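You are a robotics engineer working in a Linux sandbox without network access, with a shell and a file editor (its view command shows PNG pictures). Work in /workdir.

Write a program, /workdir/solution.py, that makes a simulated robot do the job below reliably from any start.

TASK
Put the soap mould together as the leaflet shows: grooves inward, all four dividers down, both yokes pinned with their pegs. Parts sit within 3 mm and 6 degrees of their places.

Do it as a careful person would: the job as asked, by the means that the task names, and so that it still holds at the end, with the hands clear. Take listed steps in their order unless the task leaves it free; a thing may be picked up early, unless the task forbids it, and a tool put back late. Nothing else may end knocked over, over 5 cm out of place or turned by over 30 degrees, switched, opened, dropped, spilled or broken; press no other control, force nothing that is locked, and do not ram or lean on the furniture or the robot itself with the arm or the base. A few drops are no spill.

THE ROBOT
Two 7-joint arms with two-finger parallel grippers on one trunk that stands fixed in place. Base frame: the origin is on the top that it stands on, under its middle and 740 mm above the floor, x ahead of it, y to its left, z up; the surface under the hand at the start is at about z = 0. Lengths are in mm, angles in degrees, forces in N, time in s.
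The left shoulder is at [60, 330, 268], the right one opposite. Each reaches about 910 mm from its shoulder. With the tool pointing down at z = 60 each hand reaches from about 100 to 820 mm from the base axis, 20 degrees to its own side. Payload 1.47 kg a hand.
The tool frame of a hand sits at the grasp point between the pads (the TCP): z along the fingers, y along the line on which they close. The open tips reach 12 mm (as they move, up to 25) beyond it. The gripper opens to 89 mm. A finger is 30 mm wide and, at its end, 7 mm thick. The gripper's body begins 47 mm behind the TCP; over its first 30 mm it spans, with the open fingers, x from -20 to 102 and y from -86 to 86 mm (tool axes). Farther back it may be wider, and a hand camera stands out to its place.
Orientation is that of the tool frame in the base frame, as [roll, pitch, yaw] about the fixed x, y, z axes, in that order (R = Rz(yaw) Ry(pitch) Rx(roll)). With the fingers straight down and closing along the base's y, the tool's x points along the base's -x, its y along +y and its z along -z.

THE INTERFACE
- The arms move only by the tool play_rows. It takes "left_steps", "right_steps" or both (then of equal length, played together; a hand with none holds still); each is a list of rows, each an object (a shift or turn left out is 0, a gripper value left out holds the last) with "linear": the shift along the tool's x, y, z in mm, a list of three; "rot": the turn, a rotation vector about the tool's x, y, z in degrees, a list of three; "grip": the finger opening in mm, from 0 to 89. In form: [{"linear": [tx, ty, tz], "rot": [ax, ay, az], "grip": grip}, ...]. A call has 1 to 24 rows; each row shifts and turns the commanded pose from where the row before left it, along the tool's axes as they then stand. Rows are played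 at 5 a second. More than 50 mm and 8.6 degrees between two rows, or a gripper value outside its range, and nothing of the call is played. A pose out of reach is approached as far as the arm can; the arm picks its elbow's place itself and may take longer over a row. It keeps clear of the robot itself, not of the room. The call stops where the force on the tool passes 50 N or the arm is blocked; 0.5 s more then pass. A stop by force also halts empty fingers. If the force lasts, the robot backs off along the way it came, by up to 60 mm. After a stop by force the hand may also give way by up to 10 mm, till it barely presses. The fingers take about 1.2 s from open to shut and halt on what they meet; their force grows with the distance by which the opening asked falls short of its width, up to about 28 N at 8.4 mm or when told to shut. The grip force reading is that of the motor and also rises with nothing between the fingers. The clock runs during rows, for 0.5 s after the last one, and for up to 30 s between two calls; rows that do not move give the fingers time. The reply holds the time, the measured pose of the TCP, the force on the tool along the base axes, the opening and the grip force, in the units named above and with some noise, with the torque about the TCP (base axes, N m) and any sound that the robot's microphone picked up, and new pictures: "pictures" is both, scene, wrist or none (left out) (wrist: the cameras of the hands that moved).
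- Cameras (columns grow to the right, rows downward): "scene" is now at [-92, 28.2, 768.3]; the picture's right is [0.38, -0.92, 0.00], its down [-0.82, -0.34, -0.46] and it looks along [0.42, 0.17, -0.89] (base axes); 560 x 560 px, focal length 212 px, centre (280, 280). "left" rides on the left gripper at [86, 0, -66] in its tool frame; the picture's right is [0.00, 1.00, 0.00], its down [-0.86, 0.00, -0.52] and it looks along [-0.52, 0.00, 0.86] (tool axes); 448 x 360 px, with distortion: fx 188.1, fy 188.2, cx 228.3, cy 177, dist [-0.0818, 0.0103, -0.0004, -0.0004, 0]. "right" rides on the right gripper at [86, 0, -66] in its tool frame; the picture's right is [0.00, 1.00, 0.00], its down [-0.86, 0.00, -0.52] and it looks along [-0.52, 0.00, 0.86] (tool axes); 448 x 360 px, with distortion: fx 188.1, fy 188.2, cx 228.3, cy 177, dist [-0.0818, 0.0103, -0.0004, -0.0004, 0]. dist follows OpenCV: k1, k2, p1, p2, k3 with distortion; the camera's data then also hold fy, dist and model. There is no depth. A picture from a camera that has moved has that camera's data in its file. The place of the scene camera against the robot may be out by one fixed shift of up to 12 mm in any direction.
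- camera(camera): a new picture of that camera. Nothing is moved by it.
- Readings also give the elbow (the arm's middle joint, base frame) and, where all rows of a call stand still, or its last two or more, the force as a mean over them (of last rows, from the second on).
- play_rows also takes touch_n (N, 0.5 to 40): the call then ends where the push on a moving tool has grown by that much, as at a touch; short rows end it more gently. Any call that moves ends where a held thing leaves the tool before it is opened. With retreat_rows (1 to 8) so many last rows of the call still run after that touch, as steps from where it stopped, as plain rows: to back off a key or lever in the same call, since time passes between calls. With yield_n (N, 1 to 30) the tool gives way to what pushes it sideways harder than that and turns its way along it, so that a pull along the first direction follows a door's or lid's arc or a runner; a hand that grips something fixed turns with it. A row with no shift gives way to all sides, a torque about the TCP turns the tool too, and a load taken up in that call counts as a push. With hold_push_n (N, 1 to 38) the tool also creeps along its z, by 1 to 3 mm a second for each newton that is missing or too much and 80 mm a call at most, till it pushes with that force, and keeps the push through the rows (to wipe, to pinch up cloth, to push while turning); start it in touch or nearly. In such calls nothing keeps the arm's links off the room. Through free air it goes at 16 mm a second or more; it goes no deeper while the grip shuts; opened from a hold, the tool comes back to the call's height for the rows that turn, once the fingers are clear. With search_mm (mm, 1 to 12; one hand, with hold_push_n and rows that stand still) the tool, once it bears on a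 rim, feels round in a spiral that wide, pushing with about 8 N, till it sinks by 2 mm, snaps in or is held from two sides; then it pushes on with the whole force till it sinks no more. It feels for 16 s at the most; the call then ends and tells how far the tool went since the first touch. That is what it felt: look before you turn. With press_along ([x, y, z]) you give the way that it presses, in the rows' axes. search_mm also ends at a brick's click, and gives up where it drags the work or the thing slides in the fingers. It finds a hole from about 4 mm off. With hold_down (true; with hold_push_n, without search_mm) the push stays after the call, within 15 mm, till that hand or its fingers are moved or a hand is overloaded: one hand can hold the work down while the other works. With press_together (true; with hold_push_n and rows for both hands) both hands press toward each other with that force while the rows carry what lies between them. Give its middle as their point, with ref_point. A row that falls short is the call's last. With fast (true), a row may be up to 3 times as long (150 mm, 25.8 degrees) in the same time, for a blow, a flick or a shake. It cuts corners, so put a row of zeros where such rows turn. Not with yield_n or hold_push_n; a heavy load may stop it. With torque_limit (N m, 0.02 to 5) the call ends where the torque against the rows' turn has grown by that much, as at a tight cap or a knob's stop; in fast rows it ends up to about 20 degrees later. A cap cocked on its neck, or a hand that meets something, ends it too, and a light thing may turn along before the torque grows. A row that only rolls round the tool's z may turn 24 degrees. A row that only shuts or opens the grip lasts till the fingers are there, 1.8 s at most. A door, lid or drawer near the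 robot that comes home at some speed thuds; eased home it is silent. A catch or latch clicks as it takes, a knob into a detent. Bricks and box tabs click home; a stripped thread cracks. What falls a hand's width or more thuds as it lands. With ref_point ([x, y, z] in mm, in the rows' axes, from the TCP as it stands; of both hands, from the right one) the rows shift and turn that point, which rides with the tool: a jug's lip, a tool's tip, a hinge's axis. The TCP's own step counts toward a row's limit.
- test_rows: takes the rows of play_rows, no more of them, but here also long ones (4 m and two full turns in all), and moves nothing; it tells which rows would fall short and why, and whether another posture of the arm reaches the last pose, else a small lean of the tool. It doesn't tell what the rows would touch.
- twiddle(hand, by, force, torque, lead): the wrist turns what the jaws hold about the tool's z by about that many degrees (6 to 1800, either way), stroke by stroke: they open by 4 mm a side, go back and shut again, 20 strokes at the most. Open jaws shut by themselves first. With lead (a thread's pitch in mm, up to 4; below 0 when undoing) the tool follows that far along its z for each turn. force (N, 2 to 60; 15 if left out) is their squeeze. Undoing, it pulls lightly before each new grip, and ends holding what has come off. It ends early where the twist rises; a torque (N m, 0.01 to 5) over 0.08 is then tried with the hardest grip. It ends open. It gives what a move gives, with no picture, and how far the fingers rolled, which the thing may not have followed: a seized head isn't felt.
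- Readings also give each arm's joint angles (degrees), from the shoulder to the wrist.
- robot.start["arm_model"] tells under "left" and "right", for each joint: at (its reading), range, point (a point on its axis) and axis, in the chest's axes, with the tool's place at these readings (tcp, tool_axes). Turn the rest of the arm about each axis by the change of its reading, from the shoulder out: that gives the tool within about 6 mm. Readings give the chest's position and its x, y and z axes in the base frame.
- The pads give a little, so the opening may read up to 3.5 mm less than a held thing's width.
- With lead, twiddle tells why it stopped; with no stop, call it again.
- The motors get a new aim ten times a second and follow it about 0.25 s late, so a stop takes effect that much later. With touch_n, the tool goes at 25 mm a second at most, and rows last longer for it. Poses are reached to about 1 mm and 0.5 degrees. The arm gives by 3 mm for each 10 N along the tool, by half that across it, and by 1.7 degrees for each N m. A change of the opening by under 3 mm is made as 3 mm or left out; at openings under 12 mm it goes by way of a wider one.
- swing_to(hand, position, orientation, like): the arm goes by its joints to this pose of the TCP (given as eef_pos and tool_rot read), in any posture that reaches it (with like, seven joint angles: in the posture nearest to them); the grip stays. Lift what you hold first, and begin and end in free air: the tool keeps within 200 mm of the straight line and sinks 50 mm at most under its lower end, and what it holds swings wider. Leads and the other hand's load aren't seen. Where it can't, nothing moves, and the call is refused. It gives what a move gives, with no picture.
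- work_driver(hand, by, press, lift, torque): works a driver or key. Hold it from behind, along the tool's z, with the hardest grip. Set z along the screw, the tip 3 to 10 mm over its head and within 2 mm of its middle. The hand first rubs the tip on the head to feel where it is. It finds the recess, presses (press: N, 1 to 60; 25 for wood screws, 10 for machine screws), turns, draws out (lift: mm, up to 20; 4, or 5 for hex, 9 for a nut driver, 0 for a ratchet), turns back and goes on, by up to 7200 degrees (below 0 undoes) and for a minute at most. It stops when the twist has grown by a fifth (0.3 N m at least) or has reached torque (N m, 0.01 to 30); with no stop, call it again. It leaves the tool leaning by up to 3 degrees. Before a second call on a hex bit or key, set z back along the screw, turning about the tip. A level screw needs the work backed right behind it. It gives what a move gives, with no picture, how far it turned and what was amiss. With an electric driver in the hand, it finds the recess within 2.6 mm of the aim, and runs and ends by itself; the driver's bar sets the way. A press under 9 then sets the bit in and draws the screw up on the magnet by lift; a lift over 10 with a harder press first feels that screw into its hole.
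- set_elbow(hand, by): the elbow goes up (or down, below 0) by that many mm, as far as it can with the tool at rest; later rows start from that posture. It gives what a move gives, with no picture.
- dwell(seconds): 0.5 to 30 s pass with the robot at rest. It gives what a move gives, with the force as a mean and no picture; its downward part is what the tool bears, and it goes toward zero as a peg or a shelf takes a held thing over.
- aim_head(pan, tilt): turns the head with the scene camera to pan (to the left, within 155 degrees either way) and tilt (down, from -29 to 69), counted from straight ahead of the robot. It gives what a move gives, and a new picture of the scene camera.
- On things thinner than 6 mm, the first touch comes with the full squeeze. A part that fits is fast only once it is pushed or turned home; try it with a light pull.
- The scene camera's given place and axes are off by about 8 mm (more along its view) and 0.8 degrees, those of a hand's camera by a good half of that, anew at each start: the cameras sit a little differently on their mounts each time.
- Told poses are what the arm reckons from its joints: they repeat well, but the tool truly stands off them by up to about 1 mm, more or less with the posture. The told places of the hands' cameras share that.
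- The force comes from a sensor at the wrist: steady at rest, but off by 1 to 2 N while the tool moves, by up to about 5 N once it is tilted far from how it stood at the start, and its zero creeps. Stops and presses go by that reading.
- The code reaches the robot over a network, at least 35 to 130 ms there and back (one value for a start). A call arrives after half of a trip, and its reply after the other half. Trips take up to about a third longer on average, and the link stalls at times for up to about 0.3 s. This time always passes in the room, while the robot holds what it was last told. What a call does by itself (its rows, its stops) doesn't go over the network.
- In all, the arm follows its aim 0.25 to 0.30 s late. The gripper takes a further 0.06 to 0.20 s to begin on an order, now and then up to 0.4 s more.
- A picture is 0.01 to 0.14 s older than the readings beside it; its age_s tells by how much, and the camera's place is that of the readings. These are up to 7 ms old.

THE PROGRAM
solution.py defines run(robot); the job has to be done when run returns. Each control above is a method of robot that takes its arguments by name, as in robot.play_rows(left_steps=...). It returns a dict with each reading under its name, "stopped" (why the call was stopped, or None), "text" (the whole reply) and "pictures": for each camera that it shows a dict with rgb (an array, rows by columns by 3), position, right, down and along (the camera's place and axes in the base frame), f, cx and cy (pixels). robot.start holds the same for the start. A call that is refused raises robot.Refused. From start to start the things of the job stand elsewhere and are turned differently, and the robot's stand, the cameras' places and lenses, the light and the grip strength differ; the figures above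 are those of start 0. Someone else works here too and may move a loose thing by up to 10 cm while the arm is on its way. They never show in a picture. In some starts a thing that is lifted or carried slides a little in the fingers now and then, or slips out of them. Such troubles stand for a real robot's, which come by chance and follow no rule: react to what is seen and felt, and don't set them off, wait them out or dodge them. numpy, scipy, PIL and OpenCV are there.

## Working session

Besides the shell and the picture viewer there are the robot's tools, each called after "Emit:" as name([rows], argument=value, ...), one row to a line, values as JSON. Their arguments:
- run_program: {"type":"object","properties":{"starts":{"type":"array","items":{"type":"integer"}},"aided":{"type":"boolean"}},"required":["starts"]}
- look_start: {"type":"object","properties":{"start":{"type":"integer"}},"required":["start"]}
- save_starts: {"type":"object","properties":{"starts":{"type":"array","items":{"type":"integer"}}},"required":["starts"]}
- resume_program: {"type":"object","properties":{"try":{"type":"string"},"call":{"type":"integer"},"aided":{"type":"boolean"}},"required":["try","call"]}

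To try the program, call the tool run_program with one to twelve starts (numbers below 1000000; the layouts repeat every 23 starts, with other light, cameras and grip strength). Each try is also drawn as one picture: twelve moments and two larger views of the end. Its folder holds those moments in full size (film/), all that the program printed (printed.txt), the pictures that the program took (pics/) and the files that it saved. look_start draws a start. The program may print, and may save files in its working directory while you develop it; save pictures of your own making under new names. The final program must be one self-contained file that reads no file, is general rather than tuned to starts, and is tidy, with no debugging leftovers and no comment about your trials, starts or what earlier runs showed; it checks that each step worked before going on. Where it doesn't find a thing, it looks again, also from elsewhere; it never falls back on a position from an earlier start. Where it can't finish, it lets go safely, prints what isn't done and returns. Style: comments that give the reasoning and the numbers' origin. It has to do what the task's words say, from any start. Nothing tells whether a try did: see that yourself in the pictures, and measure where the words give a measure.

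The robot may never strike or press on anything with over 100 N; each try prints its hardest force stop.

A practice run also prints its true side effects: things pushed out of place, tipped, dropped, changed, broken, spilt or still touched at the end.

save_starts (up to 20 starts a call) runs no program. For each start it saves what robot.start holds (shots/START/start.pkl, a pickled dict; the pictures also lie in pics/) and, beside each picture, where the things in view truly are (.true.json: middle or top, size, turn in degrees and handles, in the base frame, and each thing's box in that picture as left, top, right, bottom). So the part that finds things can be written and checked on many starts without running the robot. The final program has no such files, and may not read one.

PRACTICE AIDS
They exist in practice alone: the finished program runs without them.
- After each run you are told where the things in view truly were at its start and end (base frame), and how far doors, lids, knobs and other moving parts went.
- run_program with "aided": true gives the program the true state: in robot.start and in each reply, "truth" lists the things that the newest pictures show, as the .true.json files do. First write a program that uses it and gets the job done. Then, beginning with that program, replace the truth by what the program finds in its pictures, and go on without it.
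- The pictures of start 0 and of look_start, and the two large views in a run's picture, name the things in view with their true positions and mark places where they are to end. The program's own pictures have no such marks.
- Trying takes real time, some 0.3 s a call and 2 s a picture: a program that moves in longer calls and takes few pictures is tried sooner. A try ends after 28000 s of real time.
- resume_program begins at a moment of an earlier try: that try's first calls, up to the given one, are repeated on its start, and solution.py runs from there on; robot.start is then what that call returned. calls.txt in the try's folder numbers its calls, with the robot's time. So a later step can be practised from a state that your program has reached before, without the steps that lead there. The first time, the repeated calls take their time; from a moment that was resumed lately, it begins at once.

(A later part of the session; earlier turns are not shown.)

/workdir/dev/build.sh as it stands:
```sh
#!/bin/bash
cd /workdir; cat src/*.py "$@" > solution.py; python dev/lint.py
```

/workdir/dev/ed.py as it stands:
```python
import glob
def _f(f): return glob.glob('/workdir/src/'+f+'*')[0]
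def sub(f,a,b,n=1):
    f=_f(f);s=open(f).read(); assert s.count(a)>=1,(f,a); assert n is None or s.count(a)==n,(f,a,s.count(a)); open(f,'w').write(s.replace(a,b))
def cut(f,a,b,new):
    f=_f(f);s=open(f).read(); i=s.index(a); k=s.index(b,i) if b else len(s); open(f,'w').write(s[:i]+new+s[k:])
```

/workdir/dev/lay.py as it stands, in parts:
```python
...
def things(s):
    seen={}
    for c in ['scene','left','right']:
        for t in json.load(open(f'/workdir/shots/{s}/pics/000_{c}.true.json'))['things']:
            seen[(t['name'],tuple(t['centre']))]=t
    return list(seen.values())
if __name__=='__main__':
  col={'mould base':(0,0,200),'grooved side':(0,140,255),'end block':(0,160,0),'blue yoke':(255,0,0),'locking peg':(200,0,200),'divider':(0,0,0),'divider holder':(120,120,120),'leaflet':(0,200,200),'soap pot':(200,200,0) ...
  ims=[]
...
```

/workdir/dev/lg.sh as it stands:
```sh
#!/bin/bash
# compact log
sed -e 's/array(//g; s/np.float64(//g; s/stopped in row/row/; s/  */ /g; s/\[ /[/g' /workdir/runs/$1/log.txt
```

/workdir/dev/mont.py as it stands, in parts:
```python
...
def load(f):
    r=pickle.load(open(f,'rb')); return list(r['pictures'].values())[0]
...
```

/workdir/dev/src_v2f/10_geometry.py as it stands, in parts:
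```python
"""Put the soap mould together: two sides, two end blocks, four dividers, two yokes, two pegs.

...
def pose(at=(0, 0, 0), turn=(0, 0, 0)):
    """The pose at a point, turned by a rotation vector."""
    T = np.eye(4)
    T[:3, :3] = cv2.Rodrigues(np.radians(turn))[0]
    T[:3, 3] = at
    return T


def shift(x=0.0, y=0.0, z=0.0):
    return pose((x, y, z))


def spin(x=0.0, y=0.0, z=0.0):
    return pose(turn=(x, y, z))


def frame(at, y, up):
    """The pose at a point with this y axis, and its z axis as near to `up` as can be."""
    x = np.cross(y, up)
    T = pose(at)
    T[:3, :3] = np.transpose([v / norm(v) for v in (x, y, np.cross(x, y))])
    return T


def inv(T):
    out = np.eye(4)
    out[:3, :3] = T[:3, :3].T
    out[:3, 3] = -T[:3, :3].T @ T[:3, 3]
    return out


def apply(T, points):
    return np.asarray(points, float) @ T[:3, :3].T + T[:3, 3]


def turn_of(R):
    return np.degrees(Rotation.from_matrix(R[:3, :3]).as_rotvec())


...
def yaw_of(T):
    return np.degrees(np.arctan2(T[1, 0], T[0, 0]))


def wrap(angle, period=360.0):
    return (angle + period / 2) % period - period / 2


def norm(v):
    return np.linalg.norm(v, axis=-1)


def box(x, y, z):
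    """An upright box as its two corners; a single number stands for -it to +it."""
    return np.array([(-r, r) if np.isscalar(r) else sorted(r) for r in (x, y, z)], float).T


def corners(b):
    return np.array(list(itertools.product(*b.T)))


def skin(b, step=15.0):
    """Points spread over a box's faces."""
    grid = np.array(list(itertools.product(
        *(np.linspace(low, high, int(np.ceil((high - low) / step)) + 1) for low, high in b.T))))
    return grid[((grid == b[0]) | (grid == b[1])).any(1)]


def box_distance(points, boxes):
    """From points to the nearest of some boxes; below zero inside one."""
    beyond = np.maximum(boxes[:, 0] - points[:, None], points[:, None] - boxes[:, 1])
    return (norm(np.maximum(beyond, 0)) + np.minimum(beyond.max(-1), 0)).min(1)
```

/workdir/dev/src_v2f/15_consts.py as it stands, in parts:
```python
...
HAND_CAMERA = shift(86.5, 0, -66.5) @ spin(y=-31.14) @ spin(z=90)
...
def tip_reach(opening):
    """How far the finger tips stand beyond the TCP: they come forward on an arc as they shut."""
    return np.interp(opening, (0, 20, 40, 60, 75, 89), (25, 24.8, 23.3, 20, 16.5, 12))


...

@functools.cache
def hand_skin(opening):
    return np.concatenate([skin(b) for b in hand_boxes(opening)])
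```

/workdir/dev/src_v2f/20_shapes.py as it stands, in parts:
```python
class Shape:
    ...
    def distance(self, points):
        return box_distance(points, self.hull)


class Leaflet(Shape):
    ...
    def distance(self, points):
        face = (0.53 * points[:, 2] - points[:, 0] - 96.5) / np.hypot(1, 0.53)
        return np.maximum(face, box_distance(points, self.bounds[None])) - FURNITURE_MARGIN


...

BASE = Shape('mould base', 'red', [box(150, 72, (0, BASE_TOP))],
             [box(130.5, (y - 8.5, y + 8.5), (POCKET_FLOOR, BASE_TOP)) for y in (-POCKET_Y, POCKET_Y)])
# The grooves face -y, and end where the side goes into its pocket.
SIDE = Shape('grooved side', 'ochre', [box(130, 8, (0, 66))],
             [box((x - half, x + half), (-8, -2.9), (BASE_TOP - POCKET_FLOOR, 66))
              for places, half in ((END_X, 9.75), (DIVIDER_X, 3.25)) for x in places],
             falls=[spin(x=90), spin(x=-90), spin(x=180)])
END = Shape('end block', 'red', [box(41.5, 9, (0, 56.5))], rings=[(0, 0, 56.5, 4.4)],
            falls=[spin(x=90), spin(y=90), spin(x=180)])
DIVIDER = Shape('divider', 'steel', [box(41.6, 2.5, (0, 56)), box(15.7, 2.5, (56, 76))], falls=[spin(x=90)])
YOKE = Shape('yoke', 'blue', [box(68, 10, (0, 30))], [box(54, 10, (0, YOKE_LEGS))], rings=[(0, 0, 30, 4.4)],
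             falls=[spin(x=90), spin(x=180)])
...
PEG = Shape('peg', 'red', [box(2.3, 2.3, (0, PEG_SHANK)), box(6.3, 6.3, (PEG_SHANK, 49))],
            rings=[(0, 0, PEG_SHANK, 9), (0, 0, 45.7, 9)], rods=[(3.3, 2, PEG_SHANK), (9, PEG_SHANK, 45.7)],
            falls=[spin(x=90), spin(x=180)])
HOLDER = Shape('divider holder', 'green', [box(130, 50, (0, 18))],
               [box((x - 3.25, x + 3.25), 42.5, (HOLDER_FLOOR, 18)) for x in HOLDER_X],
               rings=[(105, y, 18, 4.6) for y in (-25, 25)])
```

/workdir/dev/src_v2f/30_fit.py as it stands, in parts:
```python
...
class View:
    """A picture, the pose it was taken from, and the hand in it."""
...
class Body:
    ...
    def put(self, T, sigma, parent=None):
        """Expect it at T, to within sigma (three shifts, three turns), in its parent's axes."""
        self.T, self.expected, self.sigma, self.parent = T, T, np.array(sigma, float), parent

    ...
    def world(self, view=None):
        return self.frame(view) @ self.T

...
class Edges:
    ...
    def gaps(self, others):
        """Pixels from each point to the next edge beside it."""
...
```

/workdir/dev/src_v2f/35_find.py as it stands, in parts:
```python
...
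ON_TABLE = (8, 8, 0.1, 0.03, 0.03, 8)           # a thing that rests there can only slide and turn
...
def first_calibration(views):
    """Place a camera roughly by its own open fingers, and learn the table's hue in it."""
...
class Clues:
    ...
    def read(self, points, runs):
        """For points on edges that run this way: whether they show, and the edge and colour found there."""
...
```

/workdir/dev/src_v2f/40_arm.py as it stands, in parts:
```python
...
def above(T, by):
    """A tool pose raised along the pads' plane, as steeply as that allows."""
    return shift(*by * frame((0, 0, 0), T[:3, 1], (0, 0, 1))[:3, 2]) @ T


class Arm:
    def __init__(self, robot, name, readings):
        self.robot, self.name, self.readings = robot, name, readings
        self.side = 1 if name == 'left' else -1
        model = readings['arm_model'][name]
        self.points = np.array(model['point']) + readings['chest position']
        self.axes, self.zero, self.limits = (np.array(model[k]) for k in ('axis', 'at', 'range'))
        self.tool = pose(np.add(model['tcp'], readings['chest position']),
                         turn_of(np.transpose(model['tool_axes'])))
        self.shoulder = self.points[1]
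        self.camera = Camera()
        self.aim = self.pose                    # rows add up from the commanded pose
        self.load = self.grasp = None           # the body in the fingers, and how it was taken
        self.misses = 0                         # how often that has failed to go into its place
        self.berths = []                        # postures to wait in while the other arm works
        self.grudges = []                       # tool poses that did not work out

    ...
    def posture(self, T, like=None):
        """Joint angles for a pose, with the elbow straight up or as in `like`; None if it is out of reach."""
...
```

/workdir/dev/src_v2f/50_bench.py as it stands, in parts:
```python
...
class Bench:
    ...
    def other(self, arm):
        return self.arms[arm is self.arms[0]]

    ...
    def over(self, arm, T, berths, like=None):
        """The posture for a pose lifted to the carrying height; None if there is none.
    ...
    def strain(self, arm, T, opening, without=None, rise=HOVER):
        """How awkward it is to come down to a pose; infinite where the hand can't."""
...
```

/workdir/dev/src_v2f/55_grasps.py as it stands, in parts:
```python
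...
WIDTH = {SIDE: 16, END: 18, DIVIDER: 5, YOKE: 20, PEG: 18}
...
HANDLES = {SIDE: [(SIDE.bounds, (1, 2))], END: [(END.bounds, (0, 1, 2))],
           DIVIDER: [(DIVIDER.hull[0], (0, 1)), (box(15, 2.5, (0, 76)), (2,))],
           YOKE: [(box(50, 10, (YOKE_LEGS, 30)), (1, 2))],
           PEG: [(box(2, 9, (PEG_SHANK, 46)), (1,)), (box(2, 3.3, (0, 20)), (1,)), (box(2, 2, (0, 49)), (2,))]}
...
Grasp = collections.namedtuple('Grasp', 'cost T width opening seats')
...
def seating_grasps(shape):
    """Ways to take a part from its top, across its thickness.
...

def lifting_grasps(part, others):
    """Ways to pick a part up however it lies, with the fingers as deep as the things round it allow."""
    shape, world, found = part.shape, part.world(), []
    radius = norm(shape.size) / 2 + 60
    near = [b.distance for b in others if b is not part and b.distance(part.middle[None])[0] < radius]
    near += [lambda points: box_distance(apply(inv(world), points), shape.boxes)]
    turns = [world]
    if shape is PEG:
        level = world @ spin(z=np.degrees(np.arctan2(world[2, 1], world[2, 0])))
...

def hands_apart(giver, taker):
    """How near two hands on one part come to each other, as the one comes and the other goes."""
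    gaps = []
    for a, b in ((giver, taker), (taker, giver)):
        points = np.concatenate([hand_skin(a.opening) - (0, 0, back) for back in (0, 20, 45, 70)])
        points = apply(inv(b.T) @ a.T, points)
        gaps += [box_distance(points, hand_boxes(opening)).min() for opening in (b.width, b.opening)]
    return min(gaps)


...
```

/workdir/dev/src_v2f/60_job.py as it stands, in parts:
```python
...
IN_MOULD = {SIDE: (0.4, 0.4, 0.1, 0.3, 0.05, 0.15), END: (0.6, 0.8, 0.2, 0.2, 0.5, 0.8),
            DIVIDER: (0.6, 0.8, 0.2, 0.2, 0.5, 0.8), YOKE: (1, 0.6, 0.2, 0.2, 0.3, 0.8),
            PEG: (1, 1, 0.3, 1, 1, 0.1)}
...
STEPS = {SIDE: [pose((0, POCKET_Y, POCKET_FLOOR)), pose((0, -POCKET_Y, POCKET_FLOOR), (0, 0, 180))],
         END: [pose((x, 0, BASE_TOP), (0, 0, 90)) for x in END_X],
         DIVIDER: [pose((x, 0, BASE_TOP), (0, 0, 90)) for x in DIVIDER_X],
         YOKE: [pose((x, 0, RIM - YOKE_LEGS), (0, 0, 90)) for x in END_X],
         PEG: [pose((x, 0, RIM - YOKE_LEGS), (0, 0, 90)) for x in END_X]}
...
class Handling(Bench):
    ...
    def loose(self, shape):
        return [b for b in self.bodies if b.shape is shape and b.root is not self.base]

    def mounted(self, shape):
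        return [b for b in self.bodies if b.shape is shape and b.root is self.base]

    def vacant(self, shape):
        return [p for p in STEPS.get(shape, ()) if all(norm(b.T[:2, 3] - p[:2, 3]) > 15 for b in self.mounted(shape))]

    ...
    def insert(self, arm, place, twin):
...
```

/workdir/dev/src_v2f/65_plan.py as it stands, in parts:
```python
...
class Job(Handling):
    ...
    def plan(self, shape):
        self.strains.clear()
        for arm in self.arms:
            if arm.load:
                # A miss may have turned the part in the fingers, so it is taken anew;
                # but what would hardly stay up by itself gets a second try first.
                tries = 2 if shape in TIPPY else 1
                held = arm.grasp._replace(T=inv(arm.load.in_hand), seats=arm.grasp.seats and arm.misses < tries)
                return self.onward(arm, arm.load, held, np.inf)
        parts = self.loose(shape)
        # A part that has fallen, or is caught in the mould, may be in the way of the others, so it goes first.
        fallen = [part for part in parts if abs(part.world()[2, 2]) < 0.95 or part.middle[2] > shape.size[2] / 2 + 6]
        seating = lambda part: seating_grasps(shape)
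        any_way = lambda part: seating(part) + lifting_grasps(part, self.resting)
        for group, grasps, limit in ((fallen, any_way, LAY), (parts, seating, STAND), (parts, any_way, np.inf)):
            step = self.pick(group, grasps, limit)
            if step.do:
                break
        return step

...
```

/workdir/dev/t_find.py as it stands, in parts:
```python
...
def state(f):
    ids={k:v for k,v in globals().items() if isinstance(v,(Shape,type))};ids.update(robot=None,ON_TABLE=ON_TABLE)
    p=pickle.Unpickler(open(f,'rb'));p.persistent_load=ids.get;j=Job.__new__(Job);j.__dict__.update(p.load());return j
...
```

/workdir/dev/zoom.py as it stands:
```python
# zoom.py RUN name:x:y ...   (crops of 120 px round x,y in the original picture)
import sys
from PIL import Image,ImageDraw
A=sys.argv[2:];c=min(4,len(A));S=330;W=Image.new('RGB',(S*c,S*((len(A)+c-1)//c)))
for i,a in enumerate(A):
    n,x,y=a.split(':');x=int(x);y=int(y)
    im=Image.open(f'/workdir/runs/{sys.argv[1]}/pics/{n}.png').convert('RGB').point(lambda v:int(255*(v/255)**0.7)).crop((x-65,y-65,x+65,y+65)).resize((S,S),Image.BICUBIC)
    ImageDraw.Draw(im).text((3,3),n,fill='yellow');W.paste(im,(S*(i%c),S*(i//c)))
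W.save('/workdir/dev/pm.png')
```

View /workdir/dev/pm2.png

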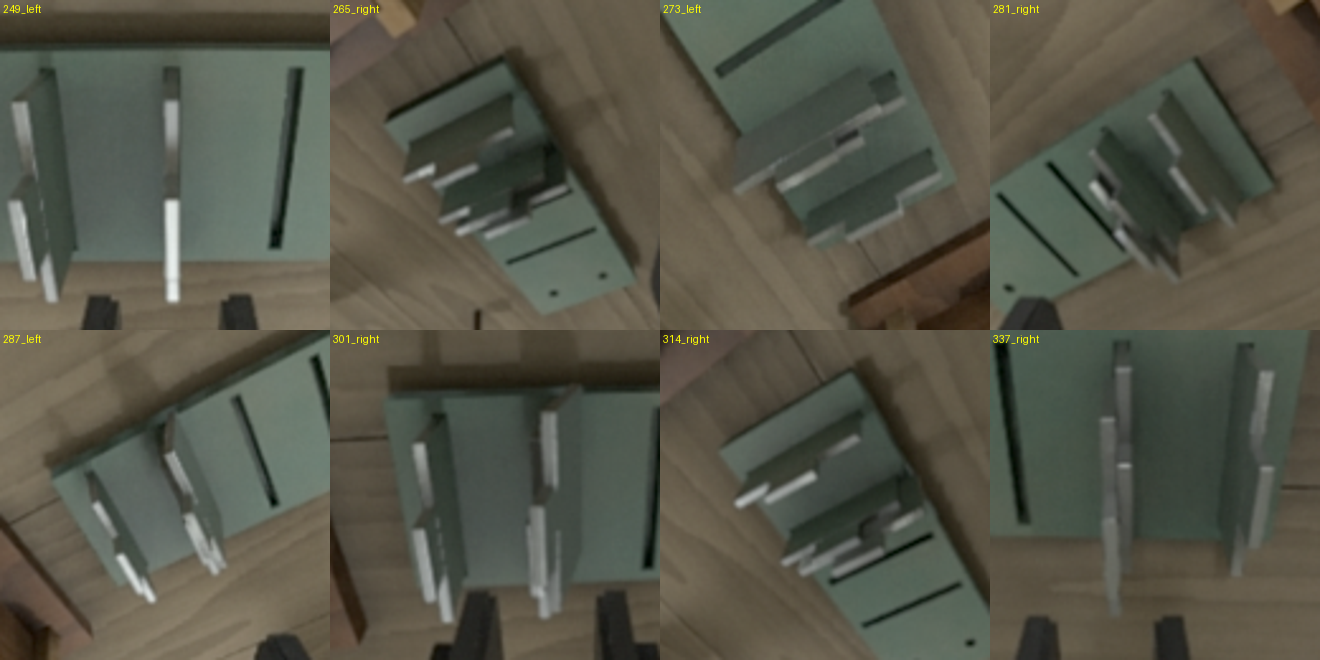

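View /workdir/dev/pm.png

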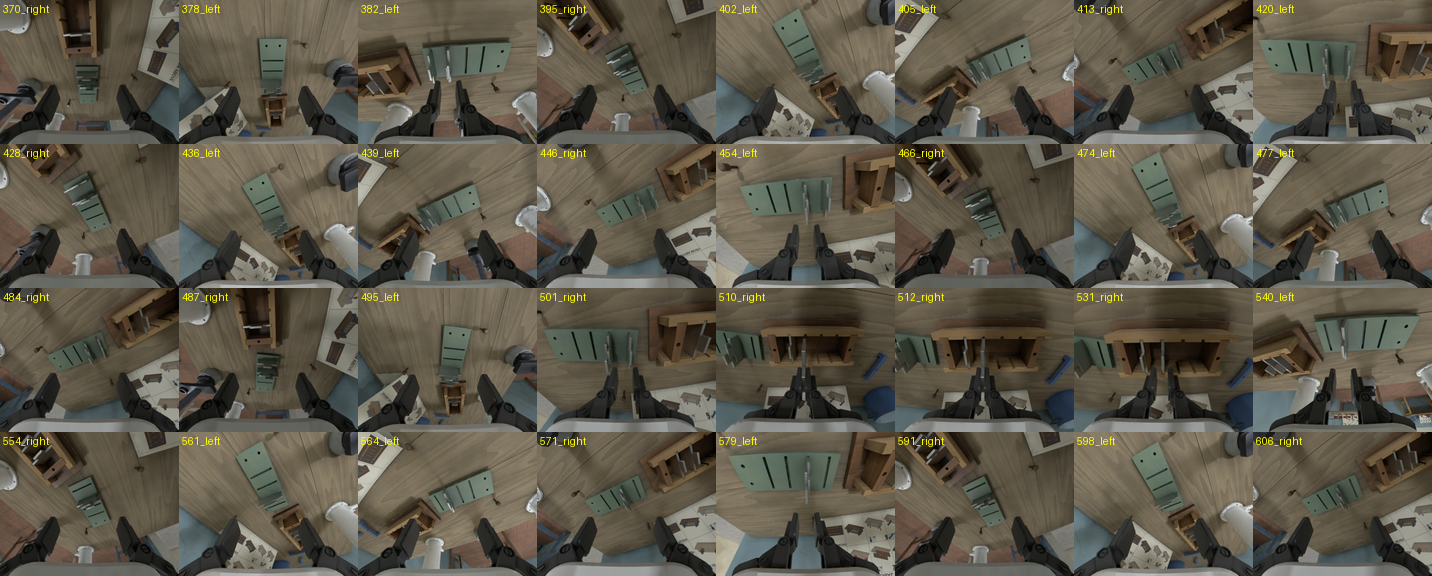

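```bash
cd /workdir
cat > dev/x_truth.py <<'E'
import glob, json
from PIL import Image
_survey = Job.survey
SH={'mould base':BASE,'grooved side':SIDE,'end block':END,'blue yoke':YOKE,'divider':DIVIDER,'divider holder':HOLDER,'locking peg':PEG}
def survey(self):
    fs = sorted(glob.glob(f'/workdir/runs/{RUN}/pics/*.png'), key=lambda f: int(f.split('/')[-1].split('_')[0]))[3:]
    def nxt():
        f = fs.pop(0); p = json.load(open(f[:-3] + 'json')); p['rgb'] = np.array(Image.open(f).convert('RGB'))
        arm = self.arms['right' in f.split('/')[-1]]
        return View(p, arm.camera, pose(p['position'], turn_of(np.array([p[k] for k in ('right', 'down', 'along')], float).T)) @ inv(HAND_CAMERA), 89)
    def first():
        V = [nxt() for _ in range(8)]; first_calibration(V[:4]); first_calibration(V[4:]); return V
    self.first_views = first; self.look_at = lambda *a: [nxt()]
    _survey(self); del self.first_views, self.look_at
    robot = self.arms[0].robot; T = {}
    for c in ('scene', 'left', 'right'):
        for t in robot.camera(camera=c)['truth']:
            if t['name'] in SH: T[t['name'], tuple(np.round(t['centre']))] = t
    T = list(T.values())
    for t in T: log('truth', t['name'], t['centre'], t['yaw'], t['tilt'])
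    for b in (self.base, self.holder):
        t = [t for t in T if SH[t['name']] is b.shape]
        if t: b.put(pose((*t[0]['centre'][:2], 0), (0, 0, yaw_of(b.T) + wrap(t[0]['yaw'] - yaw_of(b.T), 180))), ON_TABLE)
    for shape in STEPS:
        own = [np.array(t['centre']) for t in T if SH[t['name']] is shape]
        gone = [b for b in self.loose(shape) if min([norm(b.middle - c) for c in own] + [99]) > 5]
        gone.sort(key=lambda b: -b.T[0, 3] if shape is DIVIDER else 0)
        for place in self.vacant(shape):
            mid = apply(self.base.T @ place, shape.bounds.mean(0))
            if gone and (shape in FULL or any(norm(mid - c) < 5 for c in own)): gone.pop(0).put(place, IN_MOULD[shape], self.base)
        if shape in LOST:
            for b in gone: b.put(shift(z=70) @ b.world(), ON_TABLE); b.lost = True; log('lost', shape.name, b.middle)
    log('vacant', [len(self.vacant(s)) for s in STEPS])
Job.survey = survey
E
cat > dev/x_stop.py <<'E'
_plan = Job.plan; _n = [0]
def plan(self, shape):
    _n[0] += 1
    if _n[0] > NPLAN: raise SystemExit
    return _plan(self, shape)
Job.plan = plan
E
cat > /tmp/c.py <<'E'
RUN='038_start311'; FULL=(SIDE,END); LOST=(DIVIDER,); NPLAN=1
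E
bash dev/build.sh dev/x_truth.py dev/x_stop.py /tmp/c.py; sed -n 215,231p runs/038_start311/calls.txt
```

```text
BAD {('open', 2168), ('glob', 2166), ('convert', 2168)}
unused: ['HOLDER_FLOOR']
215 391.8 s camera
216 396.4 s play_rows
217 398.8 s play_rows
218 400.2 s play_rows
219 402.0 s play_rows
220 403.5 s play_rows
221 405.0 s play_rows
222 406.4 s swing_to
223 410.0 s swing_to
224 412.1 s swing_to
225 414.1 s swing_to
226 416.8 s swing_to
227 417.9 s swing_to
228 418.7 s play_rows
229 420.5 s play_rows
230 420.5 s camera
231 423.8 s swing_to
```

Emit:
resume_program(try="038_start311", call=230, aided=true)

```text
start 311: the program ran to its end; ended at 617 s after 77 calls; force stops 0; side effects: none; picture: runs/045_start311/film.png
truly, at the start (base frame, mm): mould base middle [291.0, 316.0, 10.0], turned 93.0 degrees; grooved side middle [235.0, 638.0, 33.0], turned 82.0 degrees; end block middle [355.0, 730.0, 28.0], turned 4.0 degrees; blue yoke middle [390.0, 610.0, 15.0], turned -98.0 degrees; locking peg middle [540.0, 73.0, 25.0], turned 166.0 degrees; grooved side middle [148.0, 93.0, 33.0], turned -75.0 degrees; blue yoke middle [414.0, 807.0, 15.0], turned -19.0 degrees; locking peg middle [201.0, -116.0, 25.0], turned 180.0 degrees; divider middle [316.0, 100.0, 42.0], turned -91.0 degrees; divider middle [316.0, 50.0, 42.0], turned -91.0 degrees; divider middle [315.0, 0.0, 42.0], turned -91.0 degrees; divider middle [315.0, -50.0, 42.0], turned -91.0 degrees; divider holder middle [315.0, -5.0, 9.0], turned -91.0 degrees; leaflet middle [638.0, 321.0, 133.0], turned -85.0 degrees; soap pot middle [630.0, 790.0, 65.0], turned -82.0 degrees
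truly, at the end (base frame, mm): mould base middle [293.0, 319.0, 10.0], turned 93.0 degrees; grooved side middle [338.0, 321.0, 44.0], turned -87.0 degrees; end block middle [298.0, 215.0, 48.0], turned -87.0 degrees; blue yoke middle [390.0, 610.0, 15.0], turned -98.0 degrees; locking peg middle [540.0, 73.0, 25.0], turned 166.0 degrees; grooved side middle [247.0, 317.0, 44.0], turned 93.0 degrees; end block middle [287.0, 423.0, 48.0], turned 93.0 degrees; blue yoke middle [414.0, 807.0, 15.0], turned -19.0 degrees; locking peg middle [201.0, -116.0, 25.0], turned 180.0 degrees; divider middle [316.0, 98.0, 42.0], turned -91.0 degrees; divider middle [316.0, 51.0, 42.0], turned -91.0 degrees; divider middle [328.0, 44.0, 55.0], turned -91.0 degrees; divider middle [296.0, 261.0, 58.0], turned -87.0 degrees; divider holder middle [315.0, -7.0, 9.0], turned -91.0 degrees
Trying again: the fingers did not get hold of the divider.
```

```bash
cd /workdir; bash dev/lg.sh 045_start311 | grep -v marks | tail -32 | cut -c1-170; ls runs/045_start311/*.pkl
```

```text
footing pot 0.85 [628. 786.] 0.00
room [-74. -414.] [760. 1038.] [[0.78, -0.02, 3.73, -0.07, 0.33, 0.32]), [4.67, 1.7 , 1.12, -0.09, 0.12, 0.26])]
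truth mould base [293.0, 319.0, 10.0] 93.00 0
truth grooved side [338.0, 321.0, 44.0] -87.00 0
truth end block [298.0, 215.0, 48.0] -87.00 0
truth blue yoke [390.0, 610.0, 15.0] -98.00 0
truth locking peg [540.0, 73.0, 25.0] 166.00 0
truth grooved side [247.0, 317.0, 44.0] 93.00 0
truth end block [287.0, 423.0, 48.0] 93.00 0
truth blue yoke [414.0, 807.0, 15.0] -19.00 0
truth locking peg [201.0, -116.0, 25.0] 180.00 0
truth divider [316.0, 100.0, 42.0] -91.00 0
truth divider [316.0, 54.0, 42.0] -91.00 7
truth divider [328.0, 47.0, 55.0] -91.00 14
truth divider [296.0, 261.0, 58.0] -87.00 0
truth divider holder [315.0, -5.0, 9.0] -91.00 0
lost divider [314.95 0.07 112.02]
vacant [0, 0, 3, 2, 2]
@420.5
find divider 0.54 [326.19 35.64 22.99] 0.51 [-0.05 -0.28 0.96] 4
find divider 0.49 [325.81 35.83 22.92] -0.14 [-0.05 -0.28 0.96] 6
@513.7
plan divider 1.77 ('left', 'take', [329.79, 57.56, 96.63]), [-0.05, -0.28, -0.96]), -0.1397423648345829)) 3s
check divider 0.72 [0.33 1.04 -0. 0. -0. -1.36]
 k001
grip 10.90 [-0.1 1.7 -1. ] [-0.22 0.21 -0.41 0.31 0.15 -0.2 ]
take divider None [-0.22 0.21 -0.41 -0.1 -0.14 -0.28]
TROUBLE the fingers did not get hold of the divider
@544.8
find divider 0.51 [316.9 56.05 3.96] 3.21 [0. -0. 1.] 4
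find divider 0.61 [328.89 33.97 19.56] -0.37 [0. -0.28 0.96] 6
@617.3
runs/045_start311/looks.pkl
runs/045_start311/s0420.5.pkl
runs/045_start311/s0513.7.pkl
runs/045_start311/s0544.8.pkl
runs/045_start311/s0617.3.pkl
```

```bash
cd /workdir; cat > /tmp/c.py <<'E'
RUN='038_start300'; FULL=(SIDE,END); LOST=(DIVIDER,); NPLAN=0
E
bash dev/build.sh dev/x_truth.py dev/x_stop.py /tmp/c.py
```

```text
BAD {('glob', 2166), ('open', 2168), ('convert', 2168)}
unused: ['HOLDER_FLOOR']
```

Emit:
resume_program(try="038_start300", call=295, aided=true)

```text
start 300: the program ran to its end; ended at 599 s after 15 calls; force stops 0; side effects: none; picture: runs/046_start300/film.png
truly, at the start (base frame, mm): mould base middle [231.0, -117.0, 10.0], turned -176.0 degrees; grooved side middle [282.0, 299.0, 33.0], turned 79.0 degrees; end block middle [401.0, 275.0, 28.0], turned 105.0 degrees; blue yoke middle [432.0, 124.0, 15.0], turned 3.0 degrees; grooved side middle [247.0, -408.0, 33.0], turned -90.0 degrees; end block middle [165.0, 137.0, 28.0], turned -86.0 degrees; blue yoke middle [460.0, 420.0, 15.0], turned -25.0 degrees; locking peg middle [499.0, -363.0, 25.0], turned 5.0 degrees; divider middle [350.0, -299.0, 42.0], turned -89.0 degrees; divider middle [350.0, -349.0, 42.0], turned -89.0 degrees; divider middle [351.0, -399.0, 42.0], turned -89.0 degrees; divider middle [351.0, -449.0, 42.0], turned -89.0 degrees; divider holder middle [351.0, -404.0, 9.0], turned -89.0 degrees; leaflet middle [606.0, -106.0, 133.0], turned -94.0 degrees
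truly, at the end (base frame, mm): mould base middle [231.0, -114.0, 10.0], turned -176.0 degrees; grooved side middle [229.0, -69.0, 44.0], turned 4.0 degrees; end block middle [335.0, -108.0, 48.0], turned 3.0 degrees; blue yoke middle [432.0, 124.0, 15.0], turned 3.0 degrees; locking peg middle [163.0, -461.0, 25.0], turned 160.0 degrees; grooved side middle [234.0, -160.0, 44.0], turned -176.0 degrees; end block middle [127.0, -121.0, 48.0], turned -177.0 degrees; blue yoke middle [460.0, 420.0, 15.0], turned -25.0 degrees; locking peg middle [499.0, -363.0, 25.0], turned 5.0 degrees; divider middle [350.0, -298.0, 42.0], turned -89.0 degrees; divider middle [351.0, -345.0, 42.0], turned -89.0 degrees; divider middle [222.0, -449.0, 3.0], turned 11.0 degrees; divider middle [251.0, -113.0, 58.0], turned 3.0 degrees; divider holder middle [351.0, -403.0, 9.0], turned -89.0 degrees; soap pot middle [630.0, 440.0, 65.0], turned -82.0 degrees; leaflet middle [606.0, -106.0, 133.0], turned -94.0 degrees
```

```bash
cd /workdir; bash dev/lg.sh 046_start300 | grep -v marks | tail -22 | cut -c1-170; ls runs/046_start300/*.pkl; cat > /tmp/c.py <<'E'
RUN='038_start309'; FULL=(SIDE,); LOST=(); NPLAN=0
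E
bash dev/build.sh dev/x_truth.py dev/x_stop.py /tmp/c.py; sed -n 84,104p runs/038_start309/calls.txt
```

```text
footing leaflet 0.79 [607. -108.] -4.00
footing pot 0.72 [631. 438.] 0.00
room [-74. -762.] [766. 684.] [[5.44, -5.29, -1. , -0.16, -0.02, 0.34]), [2.05, 3.31, -2.91, 0.23, -0.05, -0.11])]
truth mould base [231.0, -114.0, 10.0] -176.00 0
truth grooved side [229.0, -69.0, 44.0] 4.00 0
truth end block [335.0, -108.0, 48.0] 3.00 0
truth blue yoke [432.0, 124.0, 15.0] 3.00 0
truth grooved side [234.0, -160.0, 44.0] -176.00 0
truth end block [127.0, -121.0, 48.0] -177.00 0
truth blue yoke [460.0, 420.0, 15.0] -25.00 0
truth locking peg [499.0, -363.0, 25.0] 5.00 0
truth divider [350.0, -298.0, 42.0] -89.00 0
truth divider [351.0, -345.0, 42.0] -89.00 7
truth divider [222.0, -449.0, 3.0] 11.00 90
truth divider [251.0, -113.0, 58.0] 3.00 0
truth divider holder [351.0, -403.0, 9.0] -89.00 0
truth locking peg [163.0, -461.0, 25.0] 160.00 0
lost divider [350.98 -397.96 112. ]
vacant [0, 0, 3, 2, 2]
@550.0
find divider 0.86 [184.84 -456.93 2.58] 100.63 [0. 1. 0.] 4
@598.6
runs/046_start300/looks.pkl
runs/046_start300/s0550.0.pkl
runs/046_start300/s0598.6.pkl
BAD {('convert', 2168), ('open', 2168), ('glob', 2166)}
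unused: ['HOLDER_FLOOR']
84 178.8 s play_rows
85 180.6 s play_rows
86 182.4 s play_rows
87 186.2 s play_rows
88 188.6 s play_rows
89 190.2 s play_rows
90 191.2 s play_rows
91 192.7 s play_rows
92 193.9 s play_rows
93 195.5 s play_rows
94 195.6 s camera
95 197.7 s play_rows
96 199.5 s swing_to
97 201.4 s swing_to
98 203.2 s swing_to
99 205.6 s swing_to
100 207.6 s swing_to
101 209.2 s play_rows
102 211.0 s play_rows
103 211.0 s camera
104 213.0 s swing_to
```

Emit:
resume_program(try="038_start309", call=94, aided=true)

```text
start 309: the program ran to its end; ended at 226 s after 3 calls; force stops 0; side effects: none; picture: runs/047_start309/film.png
truly, at the start (base frame, mm): mould base middle [275.0, -64.0, 10.0], turned -150.0 degrees; grooved side middle [235.0, 240.0, 33.0], turned 90.0 degrees; end block middle [493.0, 151.0, 28.0], turned -68.0 degrees; blue yoke middle [106.0, 104.0, 15.0], turned -92.0 degrees; locking peg middle [444.0, -331.0, 25.0], turned -132.0 degrees; grooved side middle [189.0, -350.0, 33.0], turned -106.0 degrees; end block middle [461.0, 341.0, 28.0], turned -9.0 degrees; blue yoke middle [387.0, 220.0, 15.0], turned -37.0 degrees; locking peg middle [392.0, -614.0, 25.0], turned 75.0 degrees; divider middle [350.0, -264.0, 42.0], turned -89.0 degrees; divider middle [351.0, -314.0, 42.0], turned -89.0 degrees; divider middle [352.0, -364.0, 42.0], turned -89.0 degrees; divider middle [353.0, -414.0, 42.0], turned -89.0 degrees; leaflet middle [625.0, -146.0, 133.0], turned -91.0 degrees; divider holder middle [352.0, -369.0, 9.0], turned -89.0 degrees; soap pot middle [630.0, 390.0, 65.0], turned -82.0 degrees
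truly, at the end (base frame, mm): mould base middle [267.0, -66.0, 10.0], turned -150.0 degrees; grooved side middle [276.0, -83.0, 28.0], turned -150.0 degrees; end block middle [493.0, 151.0, 28.0], turned -68.0 degrees; blue yoke middle [106.0, 104.0, 15.0], turned -92.0 degrees; locking peg middle [444.0, -331.0, 25.0], turned -132.0 degrees; grooved side middle [244.0, -27.0, 44.0], turned 29.0 degrees; end block middle [461.0, 341.0, 28.0], turned -9.0 degrees; blue yoke middle [387.0, 220.0, 15.0], turned -37.0 degrees; divider middle [350.0, -264.0, 42.0], turned -89.0 degrees; divider middle [351.0, -314.0, 42.0], turned -89.0 degrees; divider middle [352.0, -364.0, 42.0], turned -89.0 degrees; divider middle [353.0, -414.0, 42.0], turned -89.0 degrees; divider holder middle [352.0, -369.0, 9.0], turned -89.0 degrees; soap pot middle [630.0, 390.0, 65.0], turned -82.0 degrees; leaflet middle [625.0, -146.0, 133.0], turned -91.0 degrees
```

```bash
cd /workdir/dev; cat > t_b.py <<'E'
exec(open("plan.py").read().split("def one")[0])
log=lambda *a:None
j=state('../runs/046_start300/s0598.6.pkl')
p=[b for b in j.loose(DIVIDER) if b.parent is None][0]
print(p.middle,p.world())
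G=lifting_grasps(p,j.resting);print(len(G))
import collections
for g in G:
    T=p.world()@g.T
    r=[]
    for a in j.arms[1:]:
        js=[a.posture(above(T,z)) for z in (0,35,70)]+[j.over(a,T,j.other(a).berths)]
        r.append(['-' if q is None else '%.0f/%d'%((lambda x:(x.min(),x.argmin()))(j.gaps(a,q,g.opening,None,p,j.other(a).berths))) for q in js]+[j.strain(a,T,g.opening,p)])
    print('%.1f'%g.cost,g.width,g.opening,T[:3,3],T[:3,2],r)
print(j.arms[1].limits)
E
OMP_NUM_THREADS=1 python t_b.py 2>&1 | head -60
```

```text
Traceback (most recent call last):
  File "/workdir/dev/t_b.py", line 1, in <module>
    exec(open("plan.py").read().split("def one")[0])
    ~~~~^^^^^^^^^^^^^^^^^^^^^^^^^^^^^^^^^^^^^^^^^^^^
  File "<string>", line 1
    exec(open("t_find.py").read().split("
                                        ^
SyntaxError: unterminated string literal (detected at line 1)
```

```bash
cd /workdir/dev; cat > lib.py <<'E'
exec(open("plan.py").read().split("\ndef one")[0])
log=lambda *a:None
from multiprocessing import Pool
cv2.setNumThreads(0)
E
sed -i '1s/.*/exec(open("lib.py").read())/' t_b.py; OMP_NUM_THREADS=1 python t_b.py 2>&1 | head -60
```

```text
[ 222.19 -449.92    2.58] [[  -0.18   -0.      0.98  184.84]
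 [   0.98   -0.      0.18 -456.93]
 [   0.      1.      0.      2.58]
 [   0.      0.      0.      1.  ]]
20
4.6 83.2 89 [ 212.36 -451.77   14.94] [-0.  0. -1.] [['-', '-', '-', '31/6', inf]]
4.6 83.2 89 [ 212.36 -451.77   14.94] [-0.  0. -1.] [['-', '-', '-', '45/6', inf]]
4.8 83.2 89 [ 218.75 -450.57   14.94] [-0.  0. -1.] [['-', '-', '38/5', '36/6', inf]]
4.8 83.2 89 [ 205.98 -452.96   14.94] [-0.  0. -1.] [['-', '-', '-', '26/6', inf]]
4.8 83.2 89 [ 218.75 -450.57   14.94] [-0.  0. -1.] [['-', '-', '58/5', '50/6', inf]]
4.8 83.2 89 [ 205.98 -452.96   14.94] [-0.  0. -1.] [['-', '-', '-', '40/6', inf]]
5.4 83.2 89 [ 225.14 -449.37   14.94] [-0.  0. -1.] [['-', '-', '44/5', '42/6', inf]]
5.4 83.2 89 [ 199.59 -454.16   14.94] [-0.  0. -1.] [['-', '-', '-', '21/6', inf]]
5.4 83.2 89 [ 225.14 -449.37   14.94] [-0.  0. -1.] [['-', '-', '64/5', '55/6', inf]]
5.4 83.2 89 [ 199.59 -454.16   14.94] [-0.  0. -1.] [['-', '-', '-', '36/6', inf]]
7.6 83.2 89 [ 212.36 -451.77   14.94] [-0.  0. -1.] [['-', '-', '-', '31/6', inf]]
7.6 83.2 89 [ 212.36 -451.77   14.94] [-0.  0. -1.] [['-', '-', '-', '45/6', inf]]
7.8 83.2 89 [ 218.75 -450.57   14.94] [-0.  0. -1.] [['-', '-', '38/5', '36/6', inf]]
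7.8 83.2 89 [ 205.98 -452.96   14.94] [-0.  0. -1.] [['-', '-', '-', '26/6', inf]]
7.8 83.2 89 [ 218.75 -450.57   14.94] [-0.  0. -1.] [['-', '-', '58/5', '50/6', inf]]
7.8 83.2 89 [ 205.98 -452.96   14.94] [-0.  0. -1.] [['-', '-', '-', '40/6', inf]]
8.5 83.2 89 [ 225.14 -449.37   14.94] [-0.  0. -1.] [['-', '-', '44/5', '42/6', inf]]
8.5 83.2 89 [ 199.59 -454.16   14.94] [-0.  0. -1.] [['-', '-', '-', '21/6', inf]]
8.5 83.2 89 [ 225.14 -449.37   14.94] [-0.  0. -1.] [['-', '-', '64/5', '55/6', inf]]
8.5 83.2 89 [ 199.59 -454.16   14.94] [-0.  0. -1.] [['-', '-', '-', '36/6', inf]]
[[-175.  175.]
 [-116.  118.]
 [-175.  175.]
 [  -3.  181.]
 [-175.  175.]
 [ -95.  178.]
 [-175.  175.]]
```

```bash
cd /workdir; for d in runs/0*; do if [ -f $d/printed.txt ] && grep -q slipped $d/printed.txt && ! grep -q "DROP" $d/solution.py; then echo "$d: $(grep slipped $d/printed.txt | sed 's/Trying again: the //; s/ has slipped.*//' | tr '\n' ',')"; if [ -f $d/log.txt ]; then bash dev/lg.sh $(basename $d) | grep -v marks| grep -B2 -A4 "has slipped" | grep -E "^(grip|find|plan|@| regard)" | cut -c1-110 | sed 's/^/      /'; fi; fi; done | head -90; cat dev/plan2.out | cut -c1-200 | grep -c NO-
```

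```text
runs/022_start3: end block,
      @203.8
      plan end block 0.40 ('right', 'insert', [284.64, 28.26, 77.93]), [-0., 0., -1.]), 179.26422380975092)) 0s
      @205.5
      find end block 0.79 [181.16 69.75 8.99] -59.75 [0. 1. -0.] 4
      @230.5
      plan end block 40.33 ('right', 'take', [159.36, 57.04, 18.44]), [0.22, 0.13, -0.97]), 30.251521943397993)) 8s
runs/023_start1: divider,
      grip 4.70 [0. 0.8 0.6] [0.33 0.12 -0.21 0.15 -0.09 -0.02]
      @693.4
      find divider 0.46 [500.76 -266.64 2.83] 86.51 [0.01 0.37 0.93] 4
      find divider 0.50 [500.61 -266.68 2.84] 86.45 [0.01 0.37 0.93] 6
      @726.3
runs/023_start19: end block,
      @316.0
      plan end block 0.90 ('right', 'insert', [200.14, -200.13, 80.85]), [-0.25, -0.07, -0.97]), 14.715981899141838)
      @318.6
      find end block 0.73 [368.64 116.44 0.25] 178.47 [-0. -0. 1.] 4
      @360.0
      plan end block 3.06 ('right', 'take', [366.7 , 116.48, 60.61]), [0.26, -0.01, -0.97]), -1.5305712437429408)) 0
runs/023_start20: end block,
      grip 18.00 [-0.1 0.3 0.4] [-0.26 0.05 -0.08 -0.01 -0.09 0.22]
      @229.8
      find end block 0.79 [315.33 298.05 9.02] 8.62 [-0. 1. -0.] 4
      @262.5
      plan end block 36.86 ('left', 'take', [319.57, 270.12, 14.95]), [-0., -0., -1.]), 98.62376465445905)) 8s
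runs/023_start9: end block,
      @223.5
      plan end block 0.44 ('left', 'insert', [396.62, -59.97, 77.4 ]), [0., -0., -1.]), -63.76236932858815)) 0s
      @226.2
      find end block 0.84 [428.91 172.77 -0.04] -130.08 [-0. 0. 1.] 4
      @267.6
      plan end block 0.63 ('right', 'take', [428.91, 172.77, 57.28]), [0., -0., -1.]), 49.916524284257335)) 0s
runs/029_start24: divider,divider,
      grip 5.00 [0.2 -0.2 0.7] [0.18 -0.71 -0.29 0. -0.03 0.04]
      @320.3
      find divider 0.86 [352.3 -448.4 4.47] 1.36 [-0. -0. 1.] 4
      @341.7
      plan divider 0.99 ('right', 'take', [349.65, -298.78, 81.39]), [0., -0., -1.]), 0.5988637068805104)) 0s
      grip 5.00 [0.4 -1. 0.7] [-0.64 0.09 0.4 0.09 0.13 0. ]
      @510.4
      find divider 0.63 [349.8 -390.48 4.47] -3.54 [0. -0. 1.] 4
      @533.5
      plan divider 2.44 ('right', 'take', [349.77, -390.37, 81.42]), [0., -0., -1.]), -3.543657462976094)) 0s
runs/029_start39: peg,
      grip 18.00 [-0.3 0.3 -0.2] [-0.48 0.07 -0.39 0. -0. 0.19]
      @606.9
      find peg 0.77 [510.15 101.61 0.01] 29.65 [-0. 0. 1.] 4
      @650.9
      plan peg 2.23 ('right', 'take', [510.15, 101.61, 56.83]), [-0., -0., -1.]), 179.65032640456513)) 13s
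runs/031_start5: end block,
      grip 18.00 [0.1 -0.1 -0.2] [0.13 0.43 0.24 0.03 -0.11 0.14]
      @607.3
      find end block 0.62 [421.03 523.26 -0.03] -167.60 [-0. -0. 1.] 4
      @631.8
      plan end block 8.63 ('left', 'take', [416.72, 522.31, 61.46]), [0.49, 0.11, -0.87]), 12.393194031640936)) 1s
runs/033_start100: grooved side,
runs/034_start108: divider,
runs/034_start112: grooved side,end block,peg,
runs/035_start117: grooved side,grooved side,
runs/035_start121: end block,
runs/036_start113: grooved side,
      @166.6
      plan grooved side 0.92 ('left', 'insert', [200.09, 219.82, 76.96]), [-0.04, 0.25, -0.97]), -81.12583844311503)
      @169.4
runs/037_start200: grooved side,
      @169.6
      plan grooved side 0.38 ('right', 'insert', [285.52, 233.97, 75.7 ]), [-0., 0., -1.]), -20.043385909498582)) 0s
      @171.4
      find grooved side 0.86 [221.38 -5.24 0.18] -82.68 [-0. -0. 1.] 4
      @228.9
      plan grooved side 0.72 ('right', 'take', [221.44, -5.27, 65.02]), [-0., 0., -1.]), -82.6776510621753)) 0s
runs/037_start201: end block,divider,
      @317.6
      find end block 0.83 [151.16 -120.61 18.41] -88.71 [-0. -0. 1.] 4
      @333.4
      plan divider 0.82 ('right', 'take', [328.53, -557.55, 79.92]), [0., -0., -1.]), 0.8955900706261202)) 1s
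      grip 4.80 [0.2 0. 0.3] [-0.11 0.07 0.19 0.08 -0.07 0.18]
      @528.3
      find divider 0.88 [324.36 -407.56 2.99] 1.29 [0. -0. 1.] 4
      @549.0
      plan divider 2.15 ('right', 'take', [325.64, -407.5 , 79.91]), [0., -0., -1.]), -178.95844368229555)) 0s
runs/037_start204: end block,end block,
      grip 18.00 [-0.3 -0.1 0.2] [-0.2 0.26 -0.04 0.19 0.1 0.01]
      @216.5
      find end block 0.83 [320.5 234.47 0.03] -0.24 [0. 0. 1.] 4
      @244.9
      plan end block 0.82 ('right', 'take', [320.5 , 234.46, 57.35]), [0., 0., -1.]), 179.76273394962587)) 0s
      grip 18.00 [0.2 -0.5 0.4] [-0.45 -0.61 0.52 0.19 -0.02 -0.03]
      @325.7
2
```

```bash
cd /workdir/dev; cat > /tmp/e.py <<'E'
import sys; sys.path.insert(0,'/workdir/dev')
from ed import *
sub('55','DIVIDER: [(DIVIDER.hull[0], (0, 1)), (box(15, 2.5, (0, 76)), (2,))],','DIVIDER: [(DIVIDER.hull[0], (0, 1)), (box(15, 2.5, (0, 76)), (1, 2))],')
cut('55','def lifting_grasps','def hands_apart','''@functools.cache
def jaws_skin(width, opening):
    """Points on what the finger tips sweep as they shut on a thing of this width."""
    return np.concatenate([skin(box(15, (s * (width / 2 + 1.5), s * (opening / 2 + 7)),
                                    tip_reach(width) - np.array([25, 0])), 5) for s in (1, -1)])


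def room_for(points, things):
    """Whether points of the hand keep off the table and these things. It may all but touch what a part lies on."""
    return points[:, 2].min() > 1 and all(b.distance(points).min() > (2.5 if b.shape in WIDTH else 1) for b in things)


def neighbours(part, things):
    return [b for b in things if b is not part and b.distance(part.middle[None])[0] < norm(part.shape.size) / 2 + 60]


def lifting_grasps(part, things):
    """Ways to pick a part up however it lies, with the fingers as deep as the things round it allow."""
    shape, world, near, found = part.shape, part.world(), neighbours(part, things), []
    turns = [world]
    if shape is PEG:
        level = world @ spin(z=np.degrees(np.arctan2(world[2, 1], world[2, 0])))
        turns = [level @ spin(z=a) for a in range(0, 180, 30 if abs(world[2, 2]) > 0.9 else 180)]
    handles = [(block, axis) for block, axes in HANDLES[shape] for axis in axes]
    for T, (block, axis), spare in itertools.product(turns, handles, (18, 7)):
        if abs(T[2, axis]) > 0.6:
            continue
        middle, sides = frame(apply(T, block.mean(0)), T[:3, axis], (0, 0, 1)), block[1] - block[0]
        half, _, top = apply(inv(middle) @ T, corners(block)).max(0)
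        width, opening = sides[axis], min(89, round(sides[axis]) + spare)
        hand = np.r_[jaws_skin(width, opening), hand_skin(opening)]
        pad = np.float32([(-15, -25), (15, -25), (15, 0), (-15, 0)] + np.array([0, tip_reach(width)]))
        for heading, lean, along in itertools.product(
                (0, 180), range(-45, 46, 15), {max(0, half - 15) * k for k in (0, -0.5, 0.5, -1, 1)}):
            stance = spin(z=heading) @ spin(y=180 - lean) @ shift(z=-tip_reach(width))
            tools = [middle @ shift(along, 0, height) @ stance for height in np.arange(-8, top + 8, 0.5)]

            def free(tool):
                points = apply(tool, hand)
                return room_for(points, near) and box_distance(apply(inv(world), points), shape.boxes).min() > 1

            lowest = bisect.bisect(tools, False, key=free)
            if lowest == len(tools):
                continue
            # A corner of the pads will do where nothing better is to be had, best right over the part's middle.
            tool = tools[lowest]
            face = cv2.convexHull(np.float32(apply(inv(tool) @ T, corners(block))[:, ::2]))
            area, patch = cv2.intersectConvexConvex(face, pad)
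            share = area / min(500, sides.prod() / width)
            if share > 0.05:
                lever = norm((apply(tool, np.insert(patch[:, 0].mean(0), 1, 0)) - part.middle)[:2])
                cost = (lean / 20) ** 2 + (8 * lever / norm(shape.size)) ** 2 + 1 / share + 35 / spare
                found.append(Grasp(cost, inv(world) @ tool, width, opening, False))
    return sorted(found, key=lambda g: g.cost)


''')
sub('10','import collections\n','import bisect\nimport collections\n')
sub('65','''        seating = lambda part: seating_grasps(shape)
        any_way''','''
        def seating(part):
            near = neighbours(part, self.resting)
            return [g for g in seating_grasps(shape)
                    if room_for(apply(part.world() @ g.T, jaws_skin(g.width, g.opening)), near)]

        any_way''')
E
python /tmp/e.py; python --version; cat > t_b.py <<'E'
exec(open("lib.py").read())
def show(j,p):
    t=time.time();G=lifting_grasps(p,j.resting);print(p.shape.name,p.middle,len(G),'%.1fs'%(time.time()-t))
    n=0
    for g in G:
        T=p.world()@g.T;r=[j.strain(a,T,g.opening,p) for a in j.arms]
        if min(r)<np.inf and n<8: n+=1;print('  %.1f'%g.cost,g.width,g.opening,T[:3,3],T[:3,2],np.array(r))
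    t=time.time();st=j.plan(p.shape);print(st.cost,st.do and (st.arm.name,st.goal[:3,3],st.goal[:3,2],st.do.args[2].seats),time.time()-t)
for f in ('046_start300/s0598.6','045_start311/s0513.7'):
    j=state('../runs/%s.pkl'%f);show(j,[b for b in j.loose(DIVIDER) if b.parent is None][0])
j=state(glob.glob('../runs/047*/s*.pkl')[0])
p=min(j.mounted(SIDE),key=lambda b:b.middle[1]);T=spin(z=-150)@SIDE.rests[1];p.put(shift(*np.array([276,-83,28])-apply(T,SIDE.bounds.mean(0)))@T,ON_TABLE);show(j,p)
E
OMP_NUM_THREADS=1 python t_b.py 2>&1 | head -60
```

```text
Python 3.13.15
divider [ 222.19 -449.92    2.58] 76 0.6s
  11.8 83.2 89 [ 215.89 -451.1    18.47] [-0.25 -0.05 -0.97] [ inf 1.71]
  11.8 83.2 89 [ 215.89 -451.1    18.47] [-0.25 -0.05 -0.97] [ inf 1.73]
  12.0 83.2 89 [ 222.28 -449.91   18.47] [-0.25 -0.05 -0.97] [ inf 1.63]
  12.0 83.2 89 [ 222.28 -449.91   18.47] [-0.25 -0.05 -0.97] [ inf 1.65]
  12.0 83.2 89 [ 209.5  -452.3    18.47] [-0.25 -0.05 -0.97] [ inf 1.82]
  12.0 83.2 89 [ 209.5  -452.3    18.47] [-0.25 -0.05 -0.97] [ inf 1.83]
  12.6 83.2 89 [ 203.11 -453.5    18.47] [-0.25 -0.05 -0.97] [ inf 1.95]
  12.6 83.2 89 [ 203.11 -453.5    18.47] [-0.25 -0.05 -0.97] [ inf 1.96]
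44.981635905015125 ('right', array([ 215.89, -451.1 ,   18.47]), array([-0.25, -0.05, -0.97]), False) 1.8627057075500488
divider [327.78  46.56  59.32] 208 1.6s
  3.5 5.0 23 [328.64  60.1  105.33] [ 0.   -0.28 -0.96] [1.06 0.78]
  3.5 5.0 23 [328.64  60.1  105.33] [ 0.   -0.28 -0.96] [0.82 0.78]
  3.5 5.0 23 [329.68  60.12 105.33] [ 0.   -0.28 -0.96] [1.07 0.78]
  3.5 5.0 23 [329.68  60.12 105.33] [ 0.   -0.28 -0.96] [0.82 0.78]
  3.5 5.0 23 [327.6   60.09 105.33] [ 0.   -0.28 -0.96] [1.06 0.78]
  3.5 5.0 23 [327.6   60.09 105.33] [ 0.   -0.28 -0.96] [0.82 0.77]
  3.5 5.0 23 [326.56  60.08 105.33] [ 0.   -0.28 -0.96] [0.82 0.77]
  3.5 5.0 23 [326.56  60.08 105.33] [ 0.   -0.28 -0.96] [1.06 0.77]
49.10560297421214 ('right', array([328.13,  33.93,  66.53]), array([-0.04,  0.71, -0.71]), False) 40.53865075111389
grooved side [276. -83.  28.] 8 0.5s
  29.5 66.0 84 [386.98 -18.92  51.65] [-0.61 -0.35 -0.71] [1.47  inf]
  29.5 66.0 84 [386.98 -18.92  51.65] [-0.61 -0.35 -0.71] [1.86 1.96]
  40.5 66.0 73 [386.98 -18.92  54.15] [-0.61 -0.35 -0.71] [1.74 1.85]
  40.5 66.0 73 [386.98 -18.92  54.15] [-0.61 -0.35 -0.71] [1.43  inf]
61.91634717454755 ('left', array([386.98, -18.92,  51.65]), array([-0.61, -0.35, -0.71]), False) 2.5697438716888428
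```

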